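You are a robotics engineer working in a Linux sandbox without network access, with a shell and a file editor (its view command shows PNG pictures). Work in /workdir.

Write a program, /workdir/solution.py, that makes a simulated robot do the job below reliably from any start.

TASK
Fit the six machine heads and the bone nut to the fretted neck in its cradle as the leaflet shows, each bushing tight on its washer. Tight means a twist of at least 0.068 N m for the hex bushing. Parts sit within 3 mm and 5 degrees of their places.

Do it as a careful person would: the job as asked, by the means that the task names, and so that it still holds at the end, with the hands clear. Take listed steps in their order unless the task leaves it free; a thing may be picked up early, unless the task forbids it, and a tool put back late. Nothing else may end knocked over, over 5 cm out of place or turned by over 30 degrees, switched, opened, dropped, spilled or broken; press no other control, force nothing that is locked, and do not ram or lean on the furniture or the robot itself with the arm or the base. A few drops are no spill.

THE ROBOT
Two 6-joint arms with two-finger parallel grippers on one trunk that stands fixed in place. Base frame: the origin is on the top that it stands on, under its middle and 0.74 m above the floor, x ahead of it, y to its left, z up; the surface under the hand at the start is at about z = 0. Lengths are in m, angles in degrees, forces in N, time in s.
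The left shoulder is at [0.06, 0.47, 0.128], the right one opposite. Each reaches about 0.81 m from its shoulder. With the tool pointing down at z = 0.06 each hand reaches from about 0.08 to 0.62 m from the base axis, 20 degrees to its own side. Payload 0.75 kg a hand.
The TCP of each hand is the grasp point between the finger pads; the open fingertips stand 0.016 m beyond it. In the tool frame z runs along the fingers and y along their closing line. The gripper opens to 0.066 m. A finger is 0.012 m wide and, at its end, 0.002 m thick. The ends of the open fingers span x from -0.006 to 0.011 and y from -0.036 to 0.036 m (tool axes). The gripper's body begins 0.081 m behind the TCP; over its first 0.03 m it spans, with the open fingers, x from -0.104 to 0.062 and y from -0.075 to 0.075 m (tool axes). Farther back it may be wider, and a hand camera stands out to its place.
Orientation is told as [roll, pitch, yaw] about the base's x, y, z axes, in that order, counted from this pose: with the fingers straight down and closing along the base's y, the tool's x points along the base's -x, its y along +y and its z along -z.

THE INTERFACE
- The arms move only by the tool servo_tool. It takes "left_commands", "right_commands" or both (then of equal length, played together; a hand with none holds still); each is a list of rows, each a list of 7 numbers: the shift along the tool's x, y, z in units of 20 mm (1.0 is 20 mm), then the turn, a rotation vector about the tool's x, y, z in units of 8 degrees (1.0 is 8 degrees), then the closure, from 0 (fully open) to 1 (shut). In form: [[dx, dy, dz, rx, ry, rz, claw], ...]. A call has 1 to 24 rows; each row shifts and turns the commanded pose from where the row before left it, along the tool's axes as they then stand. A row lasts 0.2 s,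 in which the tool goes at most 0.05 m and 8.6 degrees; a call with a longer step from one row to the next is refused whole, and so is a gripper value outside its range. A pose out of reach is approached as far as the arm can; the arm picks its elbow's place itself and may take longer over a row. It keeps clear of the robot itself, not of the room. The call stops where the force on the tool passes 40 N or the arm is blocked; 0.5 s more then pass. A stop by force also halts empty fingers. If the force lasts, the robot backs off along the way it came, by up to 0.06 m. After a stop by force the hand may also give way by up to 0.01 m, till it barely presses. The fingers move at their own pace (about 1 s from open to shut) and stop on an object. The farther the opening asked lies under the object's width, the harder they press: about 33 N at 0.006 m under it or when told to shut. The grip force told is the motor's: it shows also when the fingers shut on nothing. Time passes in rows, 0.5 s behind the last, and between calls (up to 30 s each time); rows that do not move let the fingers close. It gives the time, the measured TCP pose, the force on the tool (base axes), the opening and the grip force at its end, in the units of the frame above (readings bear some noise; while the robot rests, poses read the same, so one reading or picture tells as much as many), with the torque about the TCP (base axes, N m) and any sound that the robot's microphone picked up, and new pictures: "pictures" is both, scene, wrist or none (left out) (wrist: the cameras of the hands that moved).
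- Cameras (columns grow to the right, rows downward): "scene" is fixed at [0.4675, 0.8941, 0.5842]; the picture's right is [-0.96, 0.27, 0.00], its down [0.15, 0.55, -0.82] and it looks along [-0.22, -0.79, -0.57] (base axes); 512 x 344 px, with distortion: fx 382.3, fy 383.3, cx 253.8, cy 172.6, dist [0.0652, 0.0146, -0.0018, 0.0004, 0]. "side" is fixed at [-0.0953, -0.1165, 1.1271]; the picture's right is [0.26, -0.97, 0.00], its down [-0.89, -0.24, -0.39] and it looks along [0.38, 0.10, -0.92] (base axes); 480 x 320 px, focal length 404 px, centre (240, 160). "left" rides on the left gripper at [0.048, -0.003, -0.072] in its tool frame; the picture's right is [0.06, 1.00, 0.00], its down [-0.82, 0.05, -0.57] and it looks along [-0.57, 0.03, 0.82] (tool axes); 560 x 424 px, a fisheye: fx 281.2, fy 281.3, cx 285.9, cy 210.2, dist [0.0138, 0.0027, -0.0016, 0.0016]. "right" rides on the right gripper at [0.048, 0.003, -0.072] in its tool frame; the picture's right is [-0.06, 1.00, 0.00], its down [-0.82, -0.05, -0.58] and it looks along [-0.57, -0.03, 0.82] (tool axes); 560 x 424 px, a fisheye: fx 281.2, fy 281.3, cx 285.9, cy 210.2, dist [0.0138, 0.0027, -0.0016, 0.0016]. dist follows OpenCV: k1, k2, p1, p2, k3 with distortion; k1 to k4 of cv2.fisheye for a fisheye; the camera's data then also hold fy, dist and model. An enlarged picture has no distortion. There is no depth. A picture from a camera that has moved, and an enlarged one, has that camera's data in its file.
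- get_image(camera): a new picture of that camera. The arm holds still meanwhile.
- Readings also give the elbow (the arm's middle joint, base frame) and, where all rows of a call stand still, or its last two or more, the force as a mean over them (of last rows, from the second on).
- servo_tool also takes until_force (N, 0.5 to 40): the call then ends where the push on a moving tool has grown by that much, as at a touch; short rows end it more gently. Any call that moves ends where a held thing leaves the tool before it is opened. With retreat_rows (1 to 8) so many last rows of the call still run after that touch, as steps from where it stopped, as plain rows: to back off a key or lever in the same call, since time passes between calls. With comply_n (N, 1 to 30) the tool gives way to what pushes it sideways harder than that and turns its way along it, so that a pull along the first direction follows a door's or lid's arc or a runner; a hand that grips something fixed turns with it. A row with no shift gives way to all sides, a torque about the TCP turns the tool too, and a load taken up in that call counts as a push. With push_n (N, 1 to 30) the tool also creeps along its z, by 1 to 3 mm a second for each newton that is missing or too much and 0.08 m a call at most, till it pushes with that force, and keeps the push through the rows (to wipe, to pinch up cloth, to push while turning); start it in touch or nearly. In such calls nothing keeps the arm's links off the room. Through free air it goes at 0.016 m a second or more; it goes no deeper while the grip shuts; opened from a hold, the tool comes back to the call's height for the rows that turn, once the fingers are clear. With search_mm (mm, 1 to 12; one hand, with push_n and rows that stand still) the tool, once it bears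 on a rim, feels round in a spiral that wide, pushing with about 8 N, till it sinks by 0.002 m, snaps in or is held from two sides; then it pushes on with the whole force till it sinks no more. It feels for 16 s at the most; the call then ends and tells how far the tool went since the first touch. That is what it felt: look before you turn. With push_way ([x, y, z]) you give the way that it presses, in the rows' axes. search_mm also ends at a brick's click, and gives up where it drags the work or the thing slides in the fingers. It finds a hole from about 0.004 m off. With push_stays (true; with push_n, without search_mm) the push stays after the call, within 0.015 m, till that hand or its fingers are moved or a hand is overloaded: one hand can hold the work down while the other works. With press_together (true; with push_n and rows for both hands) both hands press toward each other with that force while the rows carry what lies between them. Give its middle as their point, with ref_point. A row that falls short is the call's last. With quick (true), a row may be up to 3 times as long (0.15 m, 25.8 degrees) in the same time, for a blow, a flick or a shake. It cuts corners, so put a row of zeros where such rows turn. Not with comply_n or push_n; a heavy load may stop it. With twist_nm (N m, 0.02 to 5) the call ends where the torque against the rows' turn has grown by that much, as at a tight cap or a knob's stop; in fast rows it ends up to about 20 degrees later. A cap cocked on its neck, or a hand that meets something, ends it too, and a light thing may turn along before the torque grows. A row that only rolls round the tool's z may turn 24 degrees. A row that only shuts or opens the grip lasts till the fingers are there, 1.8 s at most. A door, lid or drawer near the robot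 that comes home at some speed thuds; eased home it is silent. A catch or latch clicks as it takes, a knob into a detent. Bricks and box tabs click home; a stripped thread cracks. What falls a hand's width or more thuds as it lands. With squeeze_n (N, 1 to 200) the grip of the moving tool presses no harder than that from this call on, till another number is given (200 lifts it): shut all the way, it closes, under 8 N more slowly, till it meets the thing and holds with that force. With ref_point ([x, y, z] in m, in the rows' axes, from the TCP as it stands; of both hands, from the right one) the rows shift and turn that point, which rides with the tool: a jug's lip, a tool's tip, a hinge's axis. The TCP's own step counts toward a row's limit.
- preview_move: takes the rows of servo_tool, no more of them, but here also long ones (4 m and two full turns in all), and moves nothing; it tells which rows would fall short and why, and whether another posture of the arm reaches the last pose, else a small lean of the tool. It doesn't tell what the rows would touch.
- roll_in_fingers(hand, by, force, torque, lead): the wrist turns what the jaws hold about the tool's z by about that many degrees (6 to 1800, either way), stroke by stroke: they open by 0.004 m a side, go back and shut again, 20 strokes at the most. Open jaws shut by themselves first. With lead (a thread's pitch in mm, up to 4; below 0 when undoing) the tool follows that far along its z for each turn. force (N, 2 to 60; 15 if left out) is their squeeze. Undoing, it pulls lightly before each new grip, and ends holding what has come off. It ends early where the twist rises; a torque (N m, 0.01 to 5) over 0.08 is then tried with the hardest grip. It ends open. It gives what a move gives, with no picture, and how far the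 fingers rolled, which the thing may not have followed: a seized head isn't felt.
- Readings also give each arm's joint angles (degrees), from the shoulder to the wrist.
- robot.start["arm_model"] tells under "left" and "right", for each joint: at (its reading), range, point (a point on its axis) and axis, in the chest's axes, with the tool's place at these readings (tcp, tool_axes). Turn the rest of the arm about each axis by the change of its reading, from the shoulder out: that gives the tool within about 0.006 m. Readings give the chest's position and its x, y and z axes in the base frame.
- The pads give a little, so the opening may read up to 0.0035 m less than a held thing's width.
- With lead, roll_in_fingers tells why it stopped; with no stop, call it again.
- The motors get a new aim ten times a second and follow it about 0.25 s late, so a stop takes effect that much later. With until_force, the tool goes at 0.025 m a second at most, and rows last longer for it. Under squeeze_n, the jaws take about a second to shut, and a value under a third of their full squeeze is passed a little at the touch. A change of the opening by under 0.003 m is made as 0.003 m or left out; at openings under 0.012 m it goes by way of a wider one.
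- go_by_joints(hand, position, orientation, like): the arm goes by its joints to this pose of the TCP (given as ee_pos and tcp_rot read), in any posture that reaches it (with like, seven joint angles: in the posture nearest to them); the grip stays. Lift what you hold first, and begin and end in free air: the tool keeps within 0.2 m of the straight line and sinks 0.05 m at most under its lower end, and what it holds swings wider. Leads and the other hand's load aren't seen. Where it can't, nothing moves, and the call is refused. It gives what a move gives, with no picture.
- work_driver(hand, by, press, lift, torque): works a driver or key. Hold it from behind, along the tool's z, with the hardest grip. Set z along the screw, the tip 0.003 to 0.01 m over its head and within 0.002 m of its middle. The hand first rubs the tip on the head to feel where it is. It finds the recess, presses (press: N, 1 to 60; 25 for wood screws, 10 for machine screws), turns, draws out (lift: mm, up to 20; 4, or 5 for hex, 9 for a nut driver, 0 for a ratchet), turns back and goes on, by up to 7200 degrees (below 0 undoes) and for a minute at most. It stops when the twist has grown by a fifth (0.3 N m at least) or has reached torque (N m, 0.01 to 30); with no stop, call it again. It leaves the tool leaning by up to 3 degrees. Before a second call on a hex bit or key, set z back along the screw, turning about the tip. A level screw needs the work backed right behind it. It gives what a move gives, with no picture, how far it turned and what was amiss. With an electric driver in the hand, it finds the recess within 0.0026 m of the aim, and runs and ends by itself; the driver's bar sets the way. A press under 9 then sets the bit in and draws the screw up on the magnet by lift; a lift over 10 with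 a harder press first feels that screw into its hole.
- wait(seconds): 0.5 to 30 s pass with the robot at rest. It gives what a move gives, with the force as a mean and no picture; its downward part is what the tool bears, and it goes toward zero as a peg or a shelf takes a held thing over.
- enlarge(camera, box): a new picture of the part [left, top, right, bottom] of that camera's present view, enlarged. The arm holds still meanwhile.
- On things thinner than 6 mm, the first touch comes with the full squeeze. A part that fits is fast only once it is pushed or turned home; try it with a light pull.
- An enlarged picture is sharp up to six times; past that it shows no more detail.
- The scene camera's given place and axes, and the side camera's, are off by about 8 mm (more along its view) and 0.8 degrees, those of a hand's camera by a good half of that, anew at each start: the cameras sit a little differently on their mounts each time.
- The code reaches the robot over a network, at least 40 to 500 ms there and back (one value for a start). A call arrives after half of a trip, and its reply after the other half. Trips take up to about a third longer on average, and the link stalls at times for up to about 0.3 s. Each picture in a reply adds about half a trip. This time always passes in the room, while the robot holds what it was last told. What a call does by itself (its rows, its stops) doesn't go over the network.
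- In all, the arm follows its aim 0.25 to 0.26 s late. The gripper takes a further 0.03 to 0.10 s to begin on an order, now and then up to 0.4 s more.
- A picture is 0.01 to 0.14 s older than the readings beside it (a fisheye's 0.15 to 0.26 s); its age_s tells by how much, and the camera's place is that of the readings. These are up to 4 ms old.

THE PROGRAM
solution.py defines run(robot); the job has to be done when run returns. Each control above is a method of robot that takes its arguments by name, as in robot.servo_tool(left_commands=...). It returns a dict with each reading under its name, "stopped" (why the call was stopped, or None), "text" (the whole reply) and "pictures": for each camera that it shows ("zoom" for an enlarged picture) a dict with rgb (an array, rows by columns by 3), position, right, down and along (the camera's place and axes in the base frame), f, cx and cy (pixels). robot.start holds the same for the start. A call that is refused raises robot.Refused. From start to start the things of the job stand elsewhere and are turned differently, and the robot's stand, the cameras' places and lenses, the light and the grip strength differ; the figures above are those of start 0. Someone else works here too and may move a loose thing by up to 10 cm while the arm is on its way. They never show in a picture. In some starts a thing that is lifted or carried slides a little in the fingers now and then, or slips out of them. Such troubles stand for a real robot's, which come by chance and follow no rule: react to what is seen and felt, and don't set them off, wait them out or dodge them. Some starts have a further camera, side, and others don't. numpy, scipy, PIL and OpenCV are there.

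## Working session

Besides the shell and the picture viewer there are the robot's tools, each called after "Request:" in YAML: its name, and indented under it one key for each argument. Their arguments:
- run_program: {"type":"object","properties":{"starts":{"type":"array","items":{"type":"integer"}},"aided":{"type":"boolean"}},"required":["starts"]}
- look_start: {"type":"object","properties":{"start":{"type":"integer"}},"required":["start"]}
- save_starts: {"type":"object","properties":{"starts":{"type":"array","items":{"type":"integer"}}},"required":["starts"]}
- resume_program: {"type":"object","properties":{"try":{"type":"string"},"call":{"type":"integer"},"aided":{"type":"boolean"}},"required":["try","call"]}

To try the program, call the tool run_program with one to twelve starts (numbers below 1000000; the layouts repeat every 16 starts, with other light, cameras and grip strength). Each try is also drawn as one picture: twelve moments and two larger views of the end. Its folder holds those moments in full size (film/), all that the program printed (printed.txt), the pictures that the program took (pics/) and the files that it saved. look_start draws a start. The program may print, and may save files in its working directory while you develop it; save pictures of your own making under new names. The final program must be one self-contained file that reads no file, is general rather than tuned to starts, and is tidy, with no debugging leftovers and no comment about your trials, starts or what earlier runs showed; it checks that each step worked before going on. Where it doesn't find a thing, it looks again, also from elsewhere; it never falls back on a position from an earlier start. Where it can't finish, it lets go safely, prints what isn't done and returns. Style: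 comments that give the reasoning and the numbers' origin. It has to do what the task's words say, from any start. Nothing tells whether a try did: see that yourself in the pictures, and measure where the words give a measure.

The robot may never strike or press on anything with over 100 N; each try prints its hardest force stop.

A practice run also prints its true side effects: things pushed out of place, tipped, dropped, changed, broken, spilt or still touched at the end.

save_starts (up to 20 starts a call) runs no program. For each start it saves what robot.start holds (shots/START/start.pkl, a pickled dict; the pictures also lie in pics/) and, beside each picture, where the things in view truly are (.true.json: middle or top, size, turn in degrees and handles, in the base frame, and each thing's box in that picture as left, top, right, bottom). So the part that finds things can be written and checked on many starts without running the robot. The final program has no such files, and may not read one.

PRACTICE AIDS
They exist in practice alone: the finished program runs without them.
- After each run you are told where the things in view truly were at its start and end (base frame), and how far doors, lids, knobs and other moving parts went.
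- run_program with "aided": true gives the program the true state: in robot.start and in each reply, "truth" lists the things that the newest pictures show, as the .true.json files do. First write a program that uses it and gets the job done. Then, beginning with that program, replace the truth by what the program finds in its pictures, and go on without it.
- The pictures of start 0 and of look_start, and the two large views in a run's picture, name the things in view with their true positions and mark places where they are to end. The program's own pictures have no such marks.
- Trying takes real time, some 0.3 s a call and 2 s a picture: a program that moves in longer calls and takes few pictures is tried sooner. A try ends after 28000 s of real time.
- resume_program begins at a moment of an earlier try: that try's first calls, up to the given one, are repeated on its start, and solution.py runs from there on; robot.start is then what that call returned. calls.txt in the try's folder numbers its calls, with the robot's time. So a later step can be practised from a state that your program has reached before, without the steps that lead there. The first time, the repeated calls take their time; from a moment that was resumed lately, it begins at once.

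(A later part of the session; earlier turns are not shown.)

```bash
cd /workdir; cat dev/a_base.py dev/b_vision.py
```

```text
import copy
import functools
import itertools

import cv2
import numpy as np
from scipy.optimize import least_squares
from scipy.spatial import ConvexHull
from scipy.spatial.transform import Rotation

# Lengths are in mm and poses are 4 x 4 matrices throughout; only the calls to the robot use metres.
X, Y, Z = np.eye(3)
DOWN = np.diag([-1.0, 1.0, -1.0])  # the tool's axes at roll = pitch = yaw = 0


class Failed(Exception):
    """A step that cannot be done."""


class Mishap(Exception):
    """An attempt that went wrong; the step can be tried again."""


def unit(v):
    return np.asarray(v, float) / np.linalg.norm(v)


def turn(axis, degrees=None):
    """Rotation matrix about an axis, or from a rotation vector in radians."""
    vector = np.asarray(axis, float) if degrees is None else unit(axis) * np.radians(degrees)
    return cv2.Rodrigues(vector)[0]


def turn_vector(rotation):
    return Rotation.from_matrix(rotation).as_rotvec()


def pose(place=(0, 0, 0), rotation=np.eye(3)):
    result = np.eye(4)
    result[:3, :3], result[:3, 3] = rotation, place
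    return result


def inverse(frame):
    return pose(-frame[:3, :3].T @ frame[:3, 3], frame[:3, :3].T)


def apply(frame, points):
    return np.asarray(points, float) @ frame[:3, :3].T + frame[:3, 3]


def shifted(frame, shift):
    return pose(frame[:3, 3] + shift, frame[:3, :3])


def square_up(rotation):
    u, _, v = np.linalg.svd(rotation)
    return u @ v


def between(a, b, part):
    swing = turn_vector(b[:3, :3] @ a[:3, :3].T)
    return pose(a[:3, 3] + part * (b[:3, 3] - a[:3, 3]), turn(swing * part) @ a[:3, :3])


def gap(a, b):
    """Distance and angle (degrees) between two poses."""
    return np.linalg.norm(a[:3, 3] - b[:3, 3]), np.degrees(np.linalg.norm(turn_vector(a[:3, :3] @ b[:3, :3].T)))


def heading(vector):
    return np.degrees(np.arctan2(vector[1], vector[0]))


def wrap(degrees, period=360.0):
    return (degrees + period / 2) % period - period / 2


def tool_axes(yaw, lean=0.0):
    """Fingers down, the camera looking toward the heading yaw; a positive lean swings the fingertips that way."""
    return turn(Z, yaw) @ turn(Y, -lean) @ DOWN


# ---------------------------------------------------------------- pictures and shapes

class View:
    """One picture with its lens, and the camera's pose in the frame that the caller works in."""

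    def __init__(self, picture, frame=None):
        self.rgb = np.asarray(picture["rgb"])
        self.told = pose(1000 * np.asarray(picture["position"]),
                         square_up(np.array([picture["right"], picture["down"], picture["along"]]).T))
        self.frame = self.told if frame is None else frame
        self.focal = np.array([picture["f"], picture.get("fy", picture["f"])])
        self.centre = np.array([picture["cx"], picture["cy"]])
        self.fisheye = picture.get("model") == "fisheye"
        self.dist = np.asarray(picture.get("dist", np.zeros(4)), float)
        self.size = np.array(self.rgb.shape[1::-1])
        self.blurred, self.sloped = {}, {}

    def pixels(self, local):
        """Pixels of points given in the camera's own axes."""
        local = np.asarray(local, float)
        if self.fisheye:
            side = np.hypot(local[..., 0], local[..., 1]) + 1e-9
            angle = np.arctan2(side, local[..., 2])
            flat = local[..., :2] * (angle * np.polyval(np.r_[self.dist[::-1], 1], angle ** 2) / side)[..., None]
        else:
            flat = local[..., :2] / np.maximum(local[..., 2:], 1e-3)
        return flat * self.focal + self.centre

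    def project(self, points):
        return self.pixels(apply(inverse(self.frame), points))

    def rays(self, pixels):
        flat = (np.asarray(pixels, float) - self.centre) / self.focal
        if self.fisheye:
            bent = np.linalg.norm(flat, axis=-1, keepdims=True) + 1e-9
            angle = bent
            for _ in range(4):
                angle = bent / np.polyval(np.r_[self.dist[::-1], 1], angle ** 2)
            local = np.concatenate([flat / bent * np.sin(angle), np.cos(angle)], axis=-1)
        else:
            local = np.concatenate([flat, np.ones_like(flat[..., :1])], axis=-1)
        return local / np.linalg.norm(local, axis=-1, keepdims=True) @ self.frame[:3, :3].T

    def on_level(self, pixels, height):
        rays, eye = self.rays(pixels), self.frame[:3, 3]
        return eye + rays * (height - eye[2]) / np.minimum(rays[..., 2:], -1e-3)

    def holds(self, pixels, margin=0):
        return np.all((pixels >= margin) & (pixels <= self.size - 1 - margin), axis=-1)

    def tones(self, blur):
        """Log colours: an edge then has the same step under any exposure."""
        if blur not in self.blurred:
            self.blurred[blur] = cv2.GaussianBlur(np.log(self.rgb.astype(np.float32) + 25), (0, 0), blur)
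        return self.blurred[blur]

    def slopes(self, blur):
        """The tones' slopes to the right and downward, scaled to the height of the step that makes them."""
        if blur not in self.sloped:
            self.sloped[blur] = [cv2.Sobel(self.tones(blur), cv2.CV_32F, dx, 1 - dx, scale=1.8 * np.hypot(blur, 1) / 8)
                                 for dx in (1, 0)]
        return self.sloped[blur]


def sample(image, pixels):
    pixels = np.asarray(pixels, np.float32)
    flat = pixels.reshape(pixels.shape[0], -1, 2)
    values = cv2.remap(image, flat[..., 0], flat[..., 1], cv2.INTER_LINEAR, borderMode=cv2.BORDER_REPLICATE)
    return values.reshape(pixels.shape[:-1] + image.shape[2:])


def circle(radius, height, at=(0, 0), sides=32):
    angle = np.arange(sides) * 2 * np.pi / sides
    return np.c_[at[0] + radius * np.cos(angle), at[1] + radius * np.sin(angle), np.full(sides, float(height))]


def oblong(half_x, half_y, radius, height, at=(0, 0)):
    """Outline of a rectangle with rounded corners."""
    steps = np.linspace(0, np.pi / 2, 6) if radius else np.zeros(1)
    corners = [np.c_[sx * (half_x - radius) + radius * np.cos(steps + k * np.pi / 2),
                     sy * (half_y - radius) + radius * np.sin(steps + k * np.pi / 2)]
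               for k, (sx, sy) in enumerate([(1, 1), (-1, 1), (-1, -1), (1, -1)])]
    outline = np.vstack(corners) + at
    return np.c_[outline, np.full(len(outline), float(height))]


class Solid:
    """The convex body between two outlines with equally many corners."""

    def __init__(self, low, high):
        self.low, self.high = np.asarray(low, float), np.asarray(high, float)
        self.middle = (self.low.mean(0) + self.high.mean(0)) / 2
        ahead = np.roll(self.low + self.high, -1, 0) - (self.low + self.high)
        normals = [np.cross(ahead, self.high - self.low)]
        normals += [np.cross(ring - ring.mean(0), np.roll(ring, -1, 0) - ring.mean(0)).sum(0)[None]
                    for ring in (self.low, self.high)]
        self.normals = np.vstack(normals)
        self.normals /= np.linalg.norm(self.normals, axis=1, keepdims=True)
        anchors = np.vstack([self.low, self.low[:1], self.high[:1]])
        self.normals *= np.sign(np.sum((anchors - self.middle) * self.normals, axis=1))[:, None]
        self.limits = np.sum(anchors * self.normals, axis=1)

    def moved(self, frame):
        return Solid(apply(frame, self.low), apply(frame, self.high))

    def shrunk(self, by):
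        smaller = copy.copy(self)
        smaller.limits = self.limits - by
        return smaller

    def hides(self, points, eye, grow=-0.03):
        """Which of the lines of sight from the points to the eye pass through the body."""
        room = self.limits + grow - points @ self.normals.T
        rate = (eye - points) @ self.normals.T
        reach = room / np.where(np.abs(rate) < 1e-9, 1e-9, rate)
        enter = np.where(rate <= -1e-9, reach, 0).max(1)
        leave = np.where(rate > -1e-9, reach, 1).min(1)
        return enter < leave

    def clearance(self, points):
        """A lower bound of the points' distance from the body, below 0 inside it."""
        return (points @ self.normals.T - self.limits).max(-1)

    def upright_edges(self, eye):
        """The edges between the outlines that show: sharp ones and those on the silhouette."""
        sides, facing = self.normals[:-2], self.normals[:-2] @ eye > self.limits[:-2]
        sharp = np.sum(sides * np.roll(sides, 1, 0), axis=1) < np.cos(np.radians(28))
        chosen = sharp | (facing != np.roll(facing, 1))
        return np.stack([self.low[chosen], self.high[chosen]], axis=1)


def segments(line, closed=True):
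    line = np.asarray(line, float)
    pairs = np.stack([line, np.roll(line, -1, 0)], axis=1)
    return pairs if closed else pairs[:-1]


class Shape:
    """What a part shows of itself: solids, which also hide what is behind them, and lines on their surface.

    Blocks only hide. A line may have a facing: it then shows only to an eye on that side.
    """

    def __init__(self, solids=(), lines=(), facings=(), blocks=()):
        self.solids, self.lines, self.facings, self.blocks = list(solids), list(lines), list(facings), list(blocks)

    def draw(self, pairs, facing=(0, 0, 0)):
        pairs = np.asarray(pairs, float).reshape(-1, 2, 3)
        self.lines.append(pairs)
        self.facings.append(np.broadcast_to(np.asarray(facing, float), (len(pairs), 3)))
        return self

    def stack(self, outlines, drawn=None):
        """Adds the solids between successive outlines; drawn tells which outlines are edges (all, if left out)."""
        self.solids += [Solid(a, b) for a, b in zip(outlines, outlines[1:])]
        for k in range(len(outlines)) if drawn is None else drawn:
            self.draw(segments(outlines[k]))
        return self

    def hollow(self, outlines, skip=None):
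        """Adds the outlines of a recess, from the rim down: each shows where the wall above it faces the eye."""
        for k, ring in enumerate(outlines):
            pairs = segments(ring)
            facing = np.zeros((len(pairs), 3))
            if k:
                facing = np.cross(pairs[:, 1] - pairs[:, 0], ring - outlines[k - 1])
                facing *= np.sign(np.sum(facing[:, :2] * (ring.mean(0) - pairs.mean(1))[:, :2], axis=1))[:, None]
            keep = np.ones(len(pairs), bool) if skip is None else ~skip(pairs)
            self.draw(pairs[keep], facing[keep])
        return self

    def moved(self, frame):
        return Shape([s.moved(frame) for s in self.solids], [apply(frame, line) for line in self.lines],
                     [facing @ frame[:3, :3].T for facing in self.facings], [s.moved(frame) for s in self.blocks])

    def __add__(self, other):
        return Shape(self.solids + other.solids, self.lines + other.lines, self.facings + other.facings,
                     self.blocks + other.blocks)

    def bodies(self):
        return self.solids + self.blocks

    def corners(self):
        return np.vstack([line.reshape(-1, 3) for line in self.lines])

    def edges(self, eye, step):
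        """Points about step apart on the edges that the eye sees, and the edges' directions there."""
        pairs = np.vstack(self.lines)
        pairs = pairs[np.sum(np.vstack(self.facings) * (eye - pairs[:, 0]), axis=1) >= 0]
        pairs = np.vstack([pairs] + [solid.upright_edges(eye) for solid in self.solids])
        along = pairs[:, 1] - pairs[:, 0]
        length = np.linalg.norm(along, axis=1) + 1e-9
        ends = np.cumsum(length)
        marks = np.arange(step / 2, ends[-1], step)
        index = np.searchsorted(ends, marks)
        points = pairs[index, 1] - along[index] * ((ends[index] - marks) / length[index])[:, None]
        seen = np.ones(len(points), bool)
        for solid in self.bodies():
            seen[seen] = ~solid.hides(points[seen], eye)
        return points[seen], (along / length[:, None])[index[seen]]


# ---------------------------------------------------------------- fitting a shape's edges to pictures

EDGE_STEP = 0.035  # the least step in log colour that counts as an edge; the grain makes about 0.01


class Trace:
    """The visible edge points of a shape in one view, and the edges of the picture found across them."""

    def __init__(self, view, shape, frame, screens, spacing=7.0):
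        self.view = view
        eye = view.frame[:3, 3]
        local_eye = apply(inverse(frame), eye)
        self.scale = view.focal[0] / np.linalg.norm(local_eye - shape.corners().mean(0))  # pixels a mm
        points, along = shape.edges(local_eye, spacing / self.scale)
        world = apply(frame, points)
        keep = view.holds(view.project(world), 4) & (apply(inverse(view.frame), world)[:, 2] > 20)
        for solid in screens:
            keep[keep] = ~solid.hides(world[keep], eye, grow=0.4)
        points, along, world = points[keep], along[keep], world[keep]
        self.pixels = view.project(world)
        tangent = view.project(apply(frame, points + 0.05 * along)) - self.pixels
        length = np.linalg.norm(tangent, axis=1)
        keep = length > 0.01 * self.scale  # an edge seen end on tells nothing
        self.points, self.pixels = points[keep], self.pixels[keep]
        self.tangent = tangent[keep] / length[keep, None]
        self.normal = self.tangent[:, ::-1] * [1, -1]

    def search(self, reach):
        """Keeps the offsets and strengths of the four best edges within reach pixels across each point."""
        stride = max(0.5, reach / 16)
        blur = float(np.clip(round(stride * 2) / 2, 1.0, 3.0))
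        offsets = np.arange(-18, 19) * stride
        spots = (self.pixels[:, None, None] + offsets[None, :, None, None] * self.normal[:, None, None]
                 + np.array([-2.5, 0, 2.5])[None, None, :, None] * self.tangent[:, None, None])
        profile = sample(self.view.tones(blur), spots).mean(2)
        slope = np.linalg.norm(profile[:, 2:] - profile[:, :-2], axis=2) / (2 * stride) * 1.8 * np.hypot(blur, 1)
        before, here, after = slope[:, :-2], slope[:, 1:-1], slope[:, 2:]
        peak = np.where((here >= before) & (here > after), here, 0)
        place = offsets[2:-2] + stride * np.clip((after - before) / (4 * here - 2 * before - 2 * after + 1e-9), -1, 1)
        best = np.argsort(-np.minimum(peak, 0.25) * np.exp(-(place / reach) ** 2) - 0.01 * peak, axis=1)[:, :4]
        self.offsets, self.strength = np.take_along_axis(place, best, 1), np.take_along_axis(peak, best, 1)

    def misses(self, frame, width):
        """Each point's distance in pixels from the edges within about width of it, and how much that counts.

        Chamfers make parallel edges, so all near ones pull at first; as width shrinks, the nearest is left.
        """
        moved = np.sum((self.view.project(apply(frame, self.points)) - self.pixels) * self.normal, axis=1)
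        miss = moved[:, None] - self.offsets
        pull = np.clip((self.strength - 0.5 * EDGE_STEP) / (4 * EDGE_STEP), 0, 1) * np.exp(-0.5 * (miss / width) ** 2)
        total = pull.sum(1) + 1e-9
        return np.sum(pull * miss, axis=1) / total, total / (total + 0.25)

    def rates(self, frame, pivot):
        """How the points' distances change with a shift of the part and a turn about the pivot."""
        world = apply(frame, self.points)
        here = self.view.project(world)
        shift = np.stack([np.sum((self.view.project(world + 0.01 * axis) - here) * self.normal, axis=1) / 0.01
                          for axis in (X, Y, Z)], axis=1)
        return np.c_[shift, np.cross(world - pivot, shift)]

    def best_shift(self, reach, steps=22):
        """The shift in the picture, up to reach pixels, that lays most points on edges, and their share."""
        stride = max(1.5, reach / steps)
        line = np.arange(-reach, reach + stride / 2, stride)
        shifts = np.stack(np.meshgrid(line, line), axis=-1).reshape(-1, 2)
        some = slice(None, None, max(1, len(self.pixels) // 160))
        spots = self.pixels[some, None] + shifts[None]
        across = [sample(slope, spots) for slope in self.view.slopes(float(np.clip(round(stride), 1.0, 4.0)))]
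        normal, tangent = self.normal[some, None], self.tangent[some, None]
        square = np.linalg.norm(across[0] * normal[..., :1] + across[1] * normal[..., 1:], axis=2)
        askew = np.linalg.norm(across[0] * tangent[..., :1] + across[1] * tangent[..., 1:], axis=2)
        score = (np.tanh(np.maximum(square - askew, 0) / (3 * EDGE_STEP)) * self.view.holds(spots)).mean(0)
        best = np.argmax(score * (1 - 0.15 * np.sum(shifts ** 2, axis=1) / reach ** 2))
        return shifts[best], score[best]


class Fit:
    """A pose, and the share of the shape's edge points that lie on edges of the pictures there."""

    def __init__(self, frame, share=0.0, count=0, spread=None):
        self.frame, self.share, self.count = frame, share, count
        self.support = count * (share - 0.6)  # by chance up to 0.6 of them do; this ranks poses that show more edges or fewer
        self.spread = np.eye(6) * 1e4 if spread is None else spread  # covariance of shift and turn


def fit(views, shape, guess, slack, screens=None, hunt=0.0, reach=1.5, start=None):
    """The pose of a shape that lays its edges on those of the pictures.

    slack: how far the guess may be off, as three mm and three degrees along the work axes.
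    screens: for each view, the solids that may hide the shape. hunt, reach: mm of the coarse and the fine search.
    """
    screens = screens or [[] for _ in views]
    middle = shape.corners().mean(0)
    firmness = np.diag(1 / np.r_[slack[:3], np.radians(slack[3:])] ** 2)
    frame = guess if start is None else start
    if hunt:
        trace = Trace(views[0], shape, frame, screens[0])
        if len(trace.points) < 12:
            return Fit(frame)
        shift, _ = trace.best_shift(hunt * trace.scale)
        eye, spot = views[0].frame[:3, 3], trace.pixels.mean(0)
        frame = shifted(frame, (views[0].rays(spot + shift) - views[0].rays(spot))
                        * np.linalg.norm(apply(frame, trace.points.mean(0)) - eye))
    for stage in (1.0, 0.6, 0.35, 0.2, 0.1, 0.0):
        traces = [Trace(view, shape, frame, screen) for view, screen in zip(views, screens)]
        traces = [trace for trace in traces if len(trace.points) >= 6]
        if not traces:
            return Fit(frame)
        widths = [max(1.1, 0.6 * stage * reach * trace.scale) for trace in traces]
        for trace, width in zip(traces, widths):
            trace.search(max(6.0, 3 * width))
        for _ in range(5):
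            pivot = apply(frame, middle)
            off = np.r_[pivot - apply(guess, middle), turn_vector(frame[:3, :3] @ guess[:3, :3].T)]
            matrix, pull, near = firmness.copy(), firmness @ off, []
            for trace, width in zip(traces, widths):
                miss, weight = trace.misses(frame, width)
                near.append(weight / 0.8)
                # Neighbouring points err together, so each counts as if it were 1.4 widths unsure.
                weight = weight / (1.4 * width) ** 2
                rates = trace.rates(frame, pivot)
                matrix += rates.T @ (rates * weight[:, None])
                pull += rates.T @ (miss * weight)
            step = -1.3 * np.linalg.solve(matrix, pull)
            swing = turn(step[3:])
            frame = pose(pivot + step[:3] + swing @ (frame[:3, 3] - pivot), swing @ frame[:3, :3])
    near = np.concatenate(near)
    return Fit(frame, near.mean(), len(near), np.linalg.inv(matrix))
```

```bash
cd /workdir; cat dev/c_arm.py dev/d_parts.py
```

```text
# ---------------------------------------------------------------- the arms

OPEN = 66.0  # the gripper's widest opening
ELBOW_LEAD = np.degrees(np.arctan2(60, 300))  # the elbow stands 60 mm ahead of the upper arm's 300 mm line
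# The joints' ranges with some degrees to spare. The wrist only bends down, and keeps off its straight, singular pose.
LOWEST = np.array([-170.0, -95, 6, -130, 14, -168])
HIGHEST = np.array([170.0, 66, 170, 130, 122, 168])
STALL = 5.5  # friction holds the shoulder back by up to 4 mm more than its slack; beyond this, something is in the way
STILL = np.zeros(6)


class Arm:
    """One arm. Its joints are waist, shoulder, elbow, forearm roll, wrist bend and tool roll, in degrees."""

    def __init__(self, robot, side):
        self.robot, self.side = robot, side
        model = robot.start["arm_model"][side]
        points = 1000 * np.array(model["point"])
        self.shoulder = points[1] + 1000 * np.array(robot.start["chest position"])
        self.upper, self.fore, self.hand = (np.linalg.norm(a - b) for a, b in (
            (points[3], points[1]), (points[5], points[3]), (1000 * np.array(model["tcp"]), points[5])))
        self.offsets = np.zeros(6)  # true joint angles less the read ones
        self.other = None  # the other arm, which creeps by some mm while this one works
        self.note(robot.start)
        self.lens = View(robot.start["pictures"][side])
        self.eye = inverse(self.read) @ self.lens.told  # the camera in the tool's frame
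        self.aim = self.joints.copy()  # where the command is believed to stand
        self.sides = np.zeros(6)  # the way that each joint went last
        self.claw = max(0.0, 1 - self.opening / OPEN)

    def note(self, reply):
        self.reply = reply
        axes = Rotation.from_euler("xyz", reply[self.side + "_tcp_rot"], degrees=True).as_matrix() @ DOWN
        self.read = pose(1000 * np.array(reply[self.side + "_ee_pos"]), axes)
        self.joints = self.angles(self.read)
        self.opening = 1000 * reply[self.side + "_grip_width"]
        self.force = np.array(reply[self.side + "_ft_force"])

    def links(self, joints):
        """The tool's pose, and each joint's axis and a point on it."""
        waist = turn(Z, joints[0])
        elbow = self.shoulder + self.upper * waist @ turn(Y, joints[1] + ELBOW_LEAD)[:, 2]
        forearm = waist @ turn(Y, joints[1] + joints[2])
        wrist = elbow + self.fore * forearm[:, 2]
        rolled = forearm @ turn(Z, joints[3])
        tool = rolled @ turn(Y, joints[4]) @ turn(Z, joints[5])
        axes = np.array([Z, waist[:, 1], waist[:, 1], forearm[:, 2], rolled[:, 1], tool[:, 2]])
        return pose(wrist + self.hand * tool[:, 2], tool), axes, np.array([self.shoulder] * 2 + [elbow] + [wrist] * 3)

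    def forward(self, joints):
        return self.links(joints)[0]

    def rates(self, joints, point):
        """The shift of a point of the hand and the hand's turn (radians) for one degree of each joint."""
        _, axes, points = self.links(joints)
        return np.radians(np.vstack([np.cross(axes, point - points).T, axes.T]))

    def angles(self, tool):
        """The joints for a pose of the tool; beyond its reach the elbow comes out straight, below its range."""
        wrist = tool[:3, 3] - self.hand * tool[:3, 2] - self.shoulder
        waist = heading(wrist)
        bend = np.arccos(np.clip((wrist @ wrist - self.upper ** 2 - self.fore ** 2) / (2 * self.upper * self.fore), -1, 1))
        upper = np.arctan2(np.hypot(*wrist[:2]), wrist[2]) - np.arctan2(self.fore * np.sin(bend), self.upper + self.fore * np.cos(bend))
        rest = (turn(Z, waist) @ turn(Y, np.degrees(upper + bend))).T @ tool[:3, :3]
        elbow = np.degrees(bend) + ELBOW_LEAD if bend > 0 else 0.0
        return np.array([waist, np.degrees(upper) - ELBOW_LEAD, elbow, heading(rest[:2, 2]),
                         np.degrees(np.arccos(np.clip(rest[2, 2], -1, 1))), heading([-rest[2, 0], rest[2, 1]])])

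    def slack(self, joints):
        """How many degrees friction makes each joint trail its command (measured); the shoulder's grows with its load."""
        reach = np.linalg.norm((self.forward(joints)[:3, 3] - self.shoulder)[:2])
        return np.array([0.15, np.interp(reach, (200, 380), (0.5, 0.8)), 0.43, 0.24, 0.29, 0.12])

    @property
    def tool(self):
        return self.forward(self.joints + self.offsets)

    def joints_for(self, tool):
        return self.angles(tool) - self.offsets

    def reaches(self, tool):
        joints = self.joints_for(tool)
        return bool(np.all((joints >= LOWEST) & (joints <= HIGHEST)))

    def call(self, rows, **options):
        """Plays rows of six numbers with the present claw, and tells why they stopped, if they did."""
        commands = {self.side + "_commands": [[*map(float, row), self.claw] for row in rows]}
        self.note(self.robot.servo_tool(**commands, **options))
        self.other.note(self.reply)
        if self.reply["stopped"] or "push_n" in options:
            self.aim, self.sides = self.joints.copy(), np.zeros(6)
        return self.reply["stopped"]

    def send(self, path, rest=0, **options):
        """Leads the command through a list of joint angles, a row each, and then rests for some rows."""
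        frames = [self.forward(joints) for joints in [self.aim, *path]]
        steps = [inverse(a) @ b for a, b in zip(frames, frames[1:])]
        rows = [np.r_[step[:3, 3] / 20, np.degrees(turn_vector(step[:3, :3])) / 8] for step in steps] + [STILL] * rest
        for first in range(0, len(rows), 24):
            stop = self.call(rows[first:first + 24], **options)
            if stop:
                return stop
        self.aim = np.array([self.aim, *path][-1])
        return None

    def follow(self, tools, step=45.0, **options):
        """Moves the joints through poses of the tool in rows of step mm at most, leading each joint by its slack."""
        before, last, path, aim = self.joints, self.joints, [], self.aim
        for goal in map(self.joints_for, tools):
            self.sides = np.where(np.abs(goal - last) > 0.15, np.sign(goal - last), self.sides)
            lead = goal + self.slack(goal) * self.sides
            count = 1
            while True:
                part = np.linspace(aim, lead, count + 1)
                frames = [self.forward(joints) for joints in part]
                excess = max(np.max(np.divide(gap(a, b), (step, 8.3))) for a, b in zip(frames, frames[1:]))
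                if excess <= 1:
                    break
                count = max(count + 1, int(count * excess))
            path += list(part[1:])
            last, aim = goal, lead
        stop = self.send(path, **options)
        if not stop:
            # Rows are relative, so errors in the belief would add up; but a joint that ran trails by just its slack.
            self.aim = np.where(np.abs(self.joints - before) > 2, self.joints + self.slack(self.joints) * self.sides, self.aim)
        return stop

    def steer(self, point, goal, wide):
        """The turns of the first three joints that take a point of the hand to a goal, and the shoulder's mm a degree.

        The waist and the elbow are left alone where the shoulder would swing the point past the goal within wide mm.
        """
        here = apply(self.tool, point)
        rates = self.rates(self.joints + self.offsets, here)[:3, :3]
        lever, change = np.linalg.norm(rates[:, 1]), np.linalg.solve(rates, goal - here)
        change[np.abs(change) * np.linalg.norm(np.cross(rates.T, rates[:, 1] / lever), axis=1) <= wide] = 0
        change[1] = (goal - here - rates @ change) @ rates[:, 1] / lever ** 2
        return change, lever

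    def nudge(self, change):
        """Turns the first three joints a little.

        A joint that is left at the edge of its slack slips on by chance, so all but the shoulder end in the middle of it.
        """
        change, slack = np.r_[change, 0, 0, 0], 0.8 * self.slack(self.joints)
        rest = np.array([0, np.sign(change[1]) or self.sides[1], 0, 0, 0, 0])
        sides = np.where(change, np.sign(change), rest)
        lead, self.sides = self.aim + change + slack * (sides - self.sides), rest
        return self.send([lead] if np.all(sides == rest) else [lead, lead, lead + slack * (rest - sides)])

    def settle(self, point, goal, wide, high, over=0.0, tries=8):
        """Brings a point of the hand within wide and high mm of the goal, or of the place over mm before it on the
        shoulder's arc. Each try lands about 0.5 mm off, by chance. It gives up where something bars the way down."""
        lead = 0.0
        for attempt in range(tries):
            ease, height = 1 + 0.08 * attempt, apply(self.tool, point)[2]
            change, lever = self.steer(point, goal, wide * ease)
            change[1] -= over / lever
            change[1] *= abs(change[1]) * lever > high * ease
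            if not change.any() or lead > STALL:
                return None
            stop = self.nudge(0.8 * change)
            if stop:
                return stop
            lead = max(0.0, lead + 0.8 * change[1] * lever - height + apply(self.tool, point)[2]) * (change[1] >= 0)

    def roll(self, degrees, **options):
        """Turns the last joint alone, clockwise as the hand sees it; such a row may turn 24 degrees."""
        count = 1 + int(abs(degrees) / 24)
        self.aim[5] += degrees
        return self.call([[0, 0, 0, 0, 0, degrees / count / 8]] * count, **options)

    def twist(self):
        """The torque in N m with which the hand turns something clockwise."""
        return -np.dot(self.reply[self.side + "_ft_torque"], self.read[:3, 2])

    def push(self, force, drag=(0, 0, 0)):
        """Presses straight down for a moment, and then drags what it presses on by a shift."""
        rows = [STILL] * 4 + [np.r_[np.dot(drag, self.tool[:3, :3]) / 20 / 4, 0, 0, 0]] * 4 * bool(np.any(drag))
        return self.call(rows, push_n=force, push_way=(-self.tool[2, :3]).tolist())

    def over(self, tool, point, height):
        """The pose with a point of the hand that much higher and the wrist's joints the same."""
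        joints, goal = self.angles(tool), apply(tool, point) + Z * height
        for _ in range(3):
            here = apply(self.forward(joints), point)
            joints[:3] += np.linalg.solve(self.rates(joints, here)[:3, :3], goal - here)
        return self.forward(joints)

    def set_opening(self, width, squeeze=200):
        self.claw = float(np.clip(1 - width / OPEN, 0, 1))
        self.call([STILL], squeeze_n=squeeze)

    def screens(self):
        """The fingers, as far as they stand in the camera's way."""
        return [solid.moved(self.tool) for solid in finger_solids(self.opening, 85)]

    def sights(self, point):
        """Whether a point shows in this hand's picture as it stands."""
        self.lens.frame = self.tool @ self.eye
        return bool(self.lens.holds(self.lens.project(point), 10))

    def look(self, point=None, radius=None):
        """The whole picture of this hand's camera, or an enlarged one of the ball about a point."""
        self.lens.frame = self.tool @ self.eye
        if point is None:
            return View(self.robot.get_image(camera=self.side)["pictures"][self.side], self.lens.frame)
        half = np.clip(radius / np.linalg.norm(point - self.lens.frame[:3, 3]) * self.lens.focal[0], 30, 150)
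        middle = np.clip(self.lens.project(point), half, self.lens.size - half)
        box = [int(corner) for corner in np.r_[middle - half, middle + half]]
        return View(self.robot.enlarge(camera=self.side, box=box)["pictures"]["zoom"], self.lens.frame)

    def viewpoint(self, point, distance, yaw, lean=0.0, off=15.0):
        """The tool's pose in which the camera sees the point from that far, off degrees ahead of the fingers' way."""
        axes = tool_axes(yaw, lean)
        return pose(point - axes @ (distance * turn(Y, -off)[:, 2] + self.eye[:3, 3]), axes)


# ---------------------------------------------------------------- the shapes, as measured in close-up pictures

TIP = 16.0  # the fingertips stand this far beyond the TCP
PAD = 3.75  # and their middle this far along the tool's x
NEST_TOP = 27.0
POSTS = [np.array([x, y, 0.0]) for y in (-40, 0, 40) for x in (-20, 20)]  # about the middle of the nest and of the holes


def finger_solids(opening, length):
    """The last mm of the fingers: 10 by 1.5 mm at the tip, wider and thicker farther up."""
    def outline(side, up):
        xs = (PAD - 5 - 0.361 * up, PAD + 5 + 0.19 * up)
        ys = (side * (opening / 2 - 0.12 + 0.106 * up), side * (opening / 2 + 1.37 + 0.476 * up))
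        return [[xs[i], ys[k], TIP - up] for i, k in ((0, 0), (1, 0), (1, 1), (0, 1))]
    return [Solid(outline(side, 0), outline(side, length)) for side in (-1, 1)]


def finger_shape(opening):
    solids = finger_solids(opening, 30)
    return Shape(solids).draw([segments(solid.low) for solid in solids])


def block_points(xs, ys, zs, step):
    lines = [np.linspace(low, high, 2 + int((high - low) / step)) for low, high in (xs, ys, zs)]
    points = np.stack(np.meshgrid(*lines), axis=-1).reshape(-1, 3)
    return points[((points == points.min(0)) | (points == points.max(0))).any(1)]


# The rail, the camera, the gripper's motor and the wrist, each with 5 mm to spare.
HAND_BODY = np.vstack([block_points(*spans, 18) for spans in (
    ((-38, 38), (-80, 80), (-103, -68)), ((33, 67), (-20, 20), (-105, -64)), ((-109, -35), (-31, 31), (-140, -90)),
    ((-40, 40), (-40, 40), (-250, -140)))])


@functools.lru_cache(None)
def hand_points(opening):
    """Points all over the hand at a whole number of mm of opening, closer together toward the fingertips."""
    points = [HAND_BODY]
    for up in (0.01, 2, 4, 7, 10, 14, 19, 25, 32, 40, 50, 61, 72):
        for finger in finger_solids(opening, up):
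            low, high = finger.high.min(0), finger.high.max(0) + X * up / 7  # the fingers bulge toward the camera
            points.append(block_points(*zip(low, high), 5 + up / 8))
    return np.unique(np.vstack(points), axis=0)


def head_shape():
    """Origin under the post; the button points along x."""
    shape = Shape().stack([oblong(11, 10, 3.2, 0), oblong(11, 10, 3.2, 9.75), oblong(9.8, 8.8, 2, 11)])
    post = [(4.7, 11), (4.7, 14.3), (3, 16.5), (3, 32.9), (2.25, 35), (3, 37), (3, 38.6), (2, 40)]
    shape.stack([circle(radius, height) for radius, height in post], drawn=[0, 7])
    shape.stack([oblong(7, 9, 5.2, 2.9, (30, -4)), oblong(7, 9, 5.2, 7, (30, -4)), oblong(6, 8, 4.2, 8, (30, -4))])
    stem = [circle(1.75, x, (-4, 5), 16)[:, [2, 0, 1]] for x in (11, 23)]
    return shape.stack(stem, drawn=[])


def bushing_shape():
    """Origin under the hex, which is 10 mm across its flats; the thread points along -z."""
    shape = Shape().stack([circle(5.77, 0, sides=6), circle(5.77, 4.5, sides=6)])
    shape.stack([circle(3.45, -8.45), circle(3.75, -8.15), circle(3.75, 0)], drawn=[0])
    return shape.draw(segments(circle(3.05, 4.5)))


def washer_shape():
    """Origin in the middle of its underside."""
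    shape = Shape(blocks=[Solid(circle(7.4, 0), circle(7.1, 0.7))])
    return shape.draw([segments(circle(radius, height)) for radius, height in ((7.5, 0.3), (6.58, 1.5), (4.96, 1.5), (4.23, 0.77))])


def nest_shape():
    """Origin in the middle of the nest's top, y toward the near end of the cradle."""
    shape = Shape().draw(segments(oblong(39, 66.1, 3.3, 0)))
    foot = segments(oblong(39, 66.1, 3.3, -13))
    shape.draw(foot, np.cross(foot[:, 1] - foot[:, 0], Z))
    for x, y, _ in POSTS:
        side = np.sign(x)
        groove = y - 4 * side

        def in_groove(pairs):
            return (np.abs(pairs[:, :, 1].mean(1) - groove) < 5) & (side * pairs[:, :, 0].mean(1) > 28)
        shape.hollow([oblong(11.7, 10.75, 2.7, height, (x, y)) for height in (-0.3, -5.4)], in_groove)
        shape.draw([[[31.7 * side, groove + d, -0.4], [39 * side, groove + d, -0.4]] for d in (-3.73, 3.73)])
    return shape.draw(segments([[-51.7, -200, -13.2], [-51.7, 86.8, -13.2], [51.7, 86.8, -13.2], [51.7, -200, -13.2]], False))


def ends_of(rows, height):
    """The outline of a body that is symmetric about y, from (half width, y) pairs."""
    return np.array([[x, y, height] for x, y in rows] + [[-x, y, height] for x, y in rows[::-1] if x], float)


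def box(half_x, ys, zs):
    return Solid(*(ends_of([(half_x, y) for y in ys], z) for z in zs))


HEADSTOCK = [(22, -84), (26.9, -72), (35.3, -60), (36.3, 63.2), (22, 74.2), (0, 81)]
HEADSTOCK_TOP, FRETBOARD_TOP = 14.0, 28.15
SLOT = np.array([0, -98.9, 24.1])  # the middle of the nut slot's floor; the slot is 5.67 mm wide
HEEL = -572.0


def neck_half_width(y):
    return np.interp(y, [HEEL, SLOT[1]], [28, 20.65])


def neck_shape():
    """Origin on the back, amid the six holes; y points to the headstock's tip."""
    top = ends_of(HEADSTOCK, HEADSTOCK_TOP)
    shape = Shape(blocks=[Solid(ends_of(HEADSTOCK[2:], 0), ends_of(HEADSTOCK[2:], HEADSTOCK_TOP - 0.1))])
    shape.draw(segments(top, False)).draw([segments(circle(5.05, HEADSTOCK_TOP, post)) for post in POSTS])
    for near, far in ((-89.85, -96.07), (-101.74, -150)):
        rows = [(neck_half_width(y), y) for y in (far, near)]
        shape.blocks.append(Solid(ends_of(rows, 22.5), ends_of(rows, FRETBOARD_TOP - 0.1)))
        shape.draw(segments(ends_of(rows, FRETBOARD_TOP), far > -100))
    return shape


def fretboard_shape(near, far):
    """The fretboard's edges and frets between two places along the neck; the scale is 648 mm."""
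    shape = Shape().draw([[[side * neck_half_width(y), y, FRETBOARD_TOP] for y in (near, far)] for side in (-1, 1)])
    for y in -101.74 - 648 * (1 - 2 ** (-np.arange(1, 22) / 12)):
        if far < y < near:
            shape.draw([[[side * (neck_half_width(y) - 1), y + d, FRETBOARD_TOP + 0.3] for side in (-1, 1)] for d in (-1.08, 1.08)])
    return shape


def nut_shape():
    """Origin in the middle of its underside, x along it; six string slots cross its top."""
    shape = Shape().stack([oblong(21, 2.49, 0.64, 0.3), oblong(21, 2.49, 0.64, 9.4)])
    return shape.draw([[[x + d, y, 9.95] for y in (-2.3, 2.3)] for x in np.arange(-17.5, 18, 7) for d in (-0.45, 0.45)], Z)


PEGS = [np.array([-19.85, y, 17.0]) for y in np.arange(-85, 86, 34)]  # where the washers rest on the strip


def strip_shape():
    return Shape().stack([oblong(38, 105, 1, 0), oblong(38, 105, 1, 8.06)])


def leaflet_shape():
    """Origin under the left end of its lower edge; it leans back along x."""
    return Shape().draw(segments([[0, -424, 4], [0, 0, 4], [147, 0, 266], [147, -424, 266]]))
```

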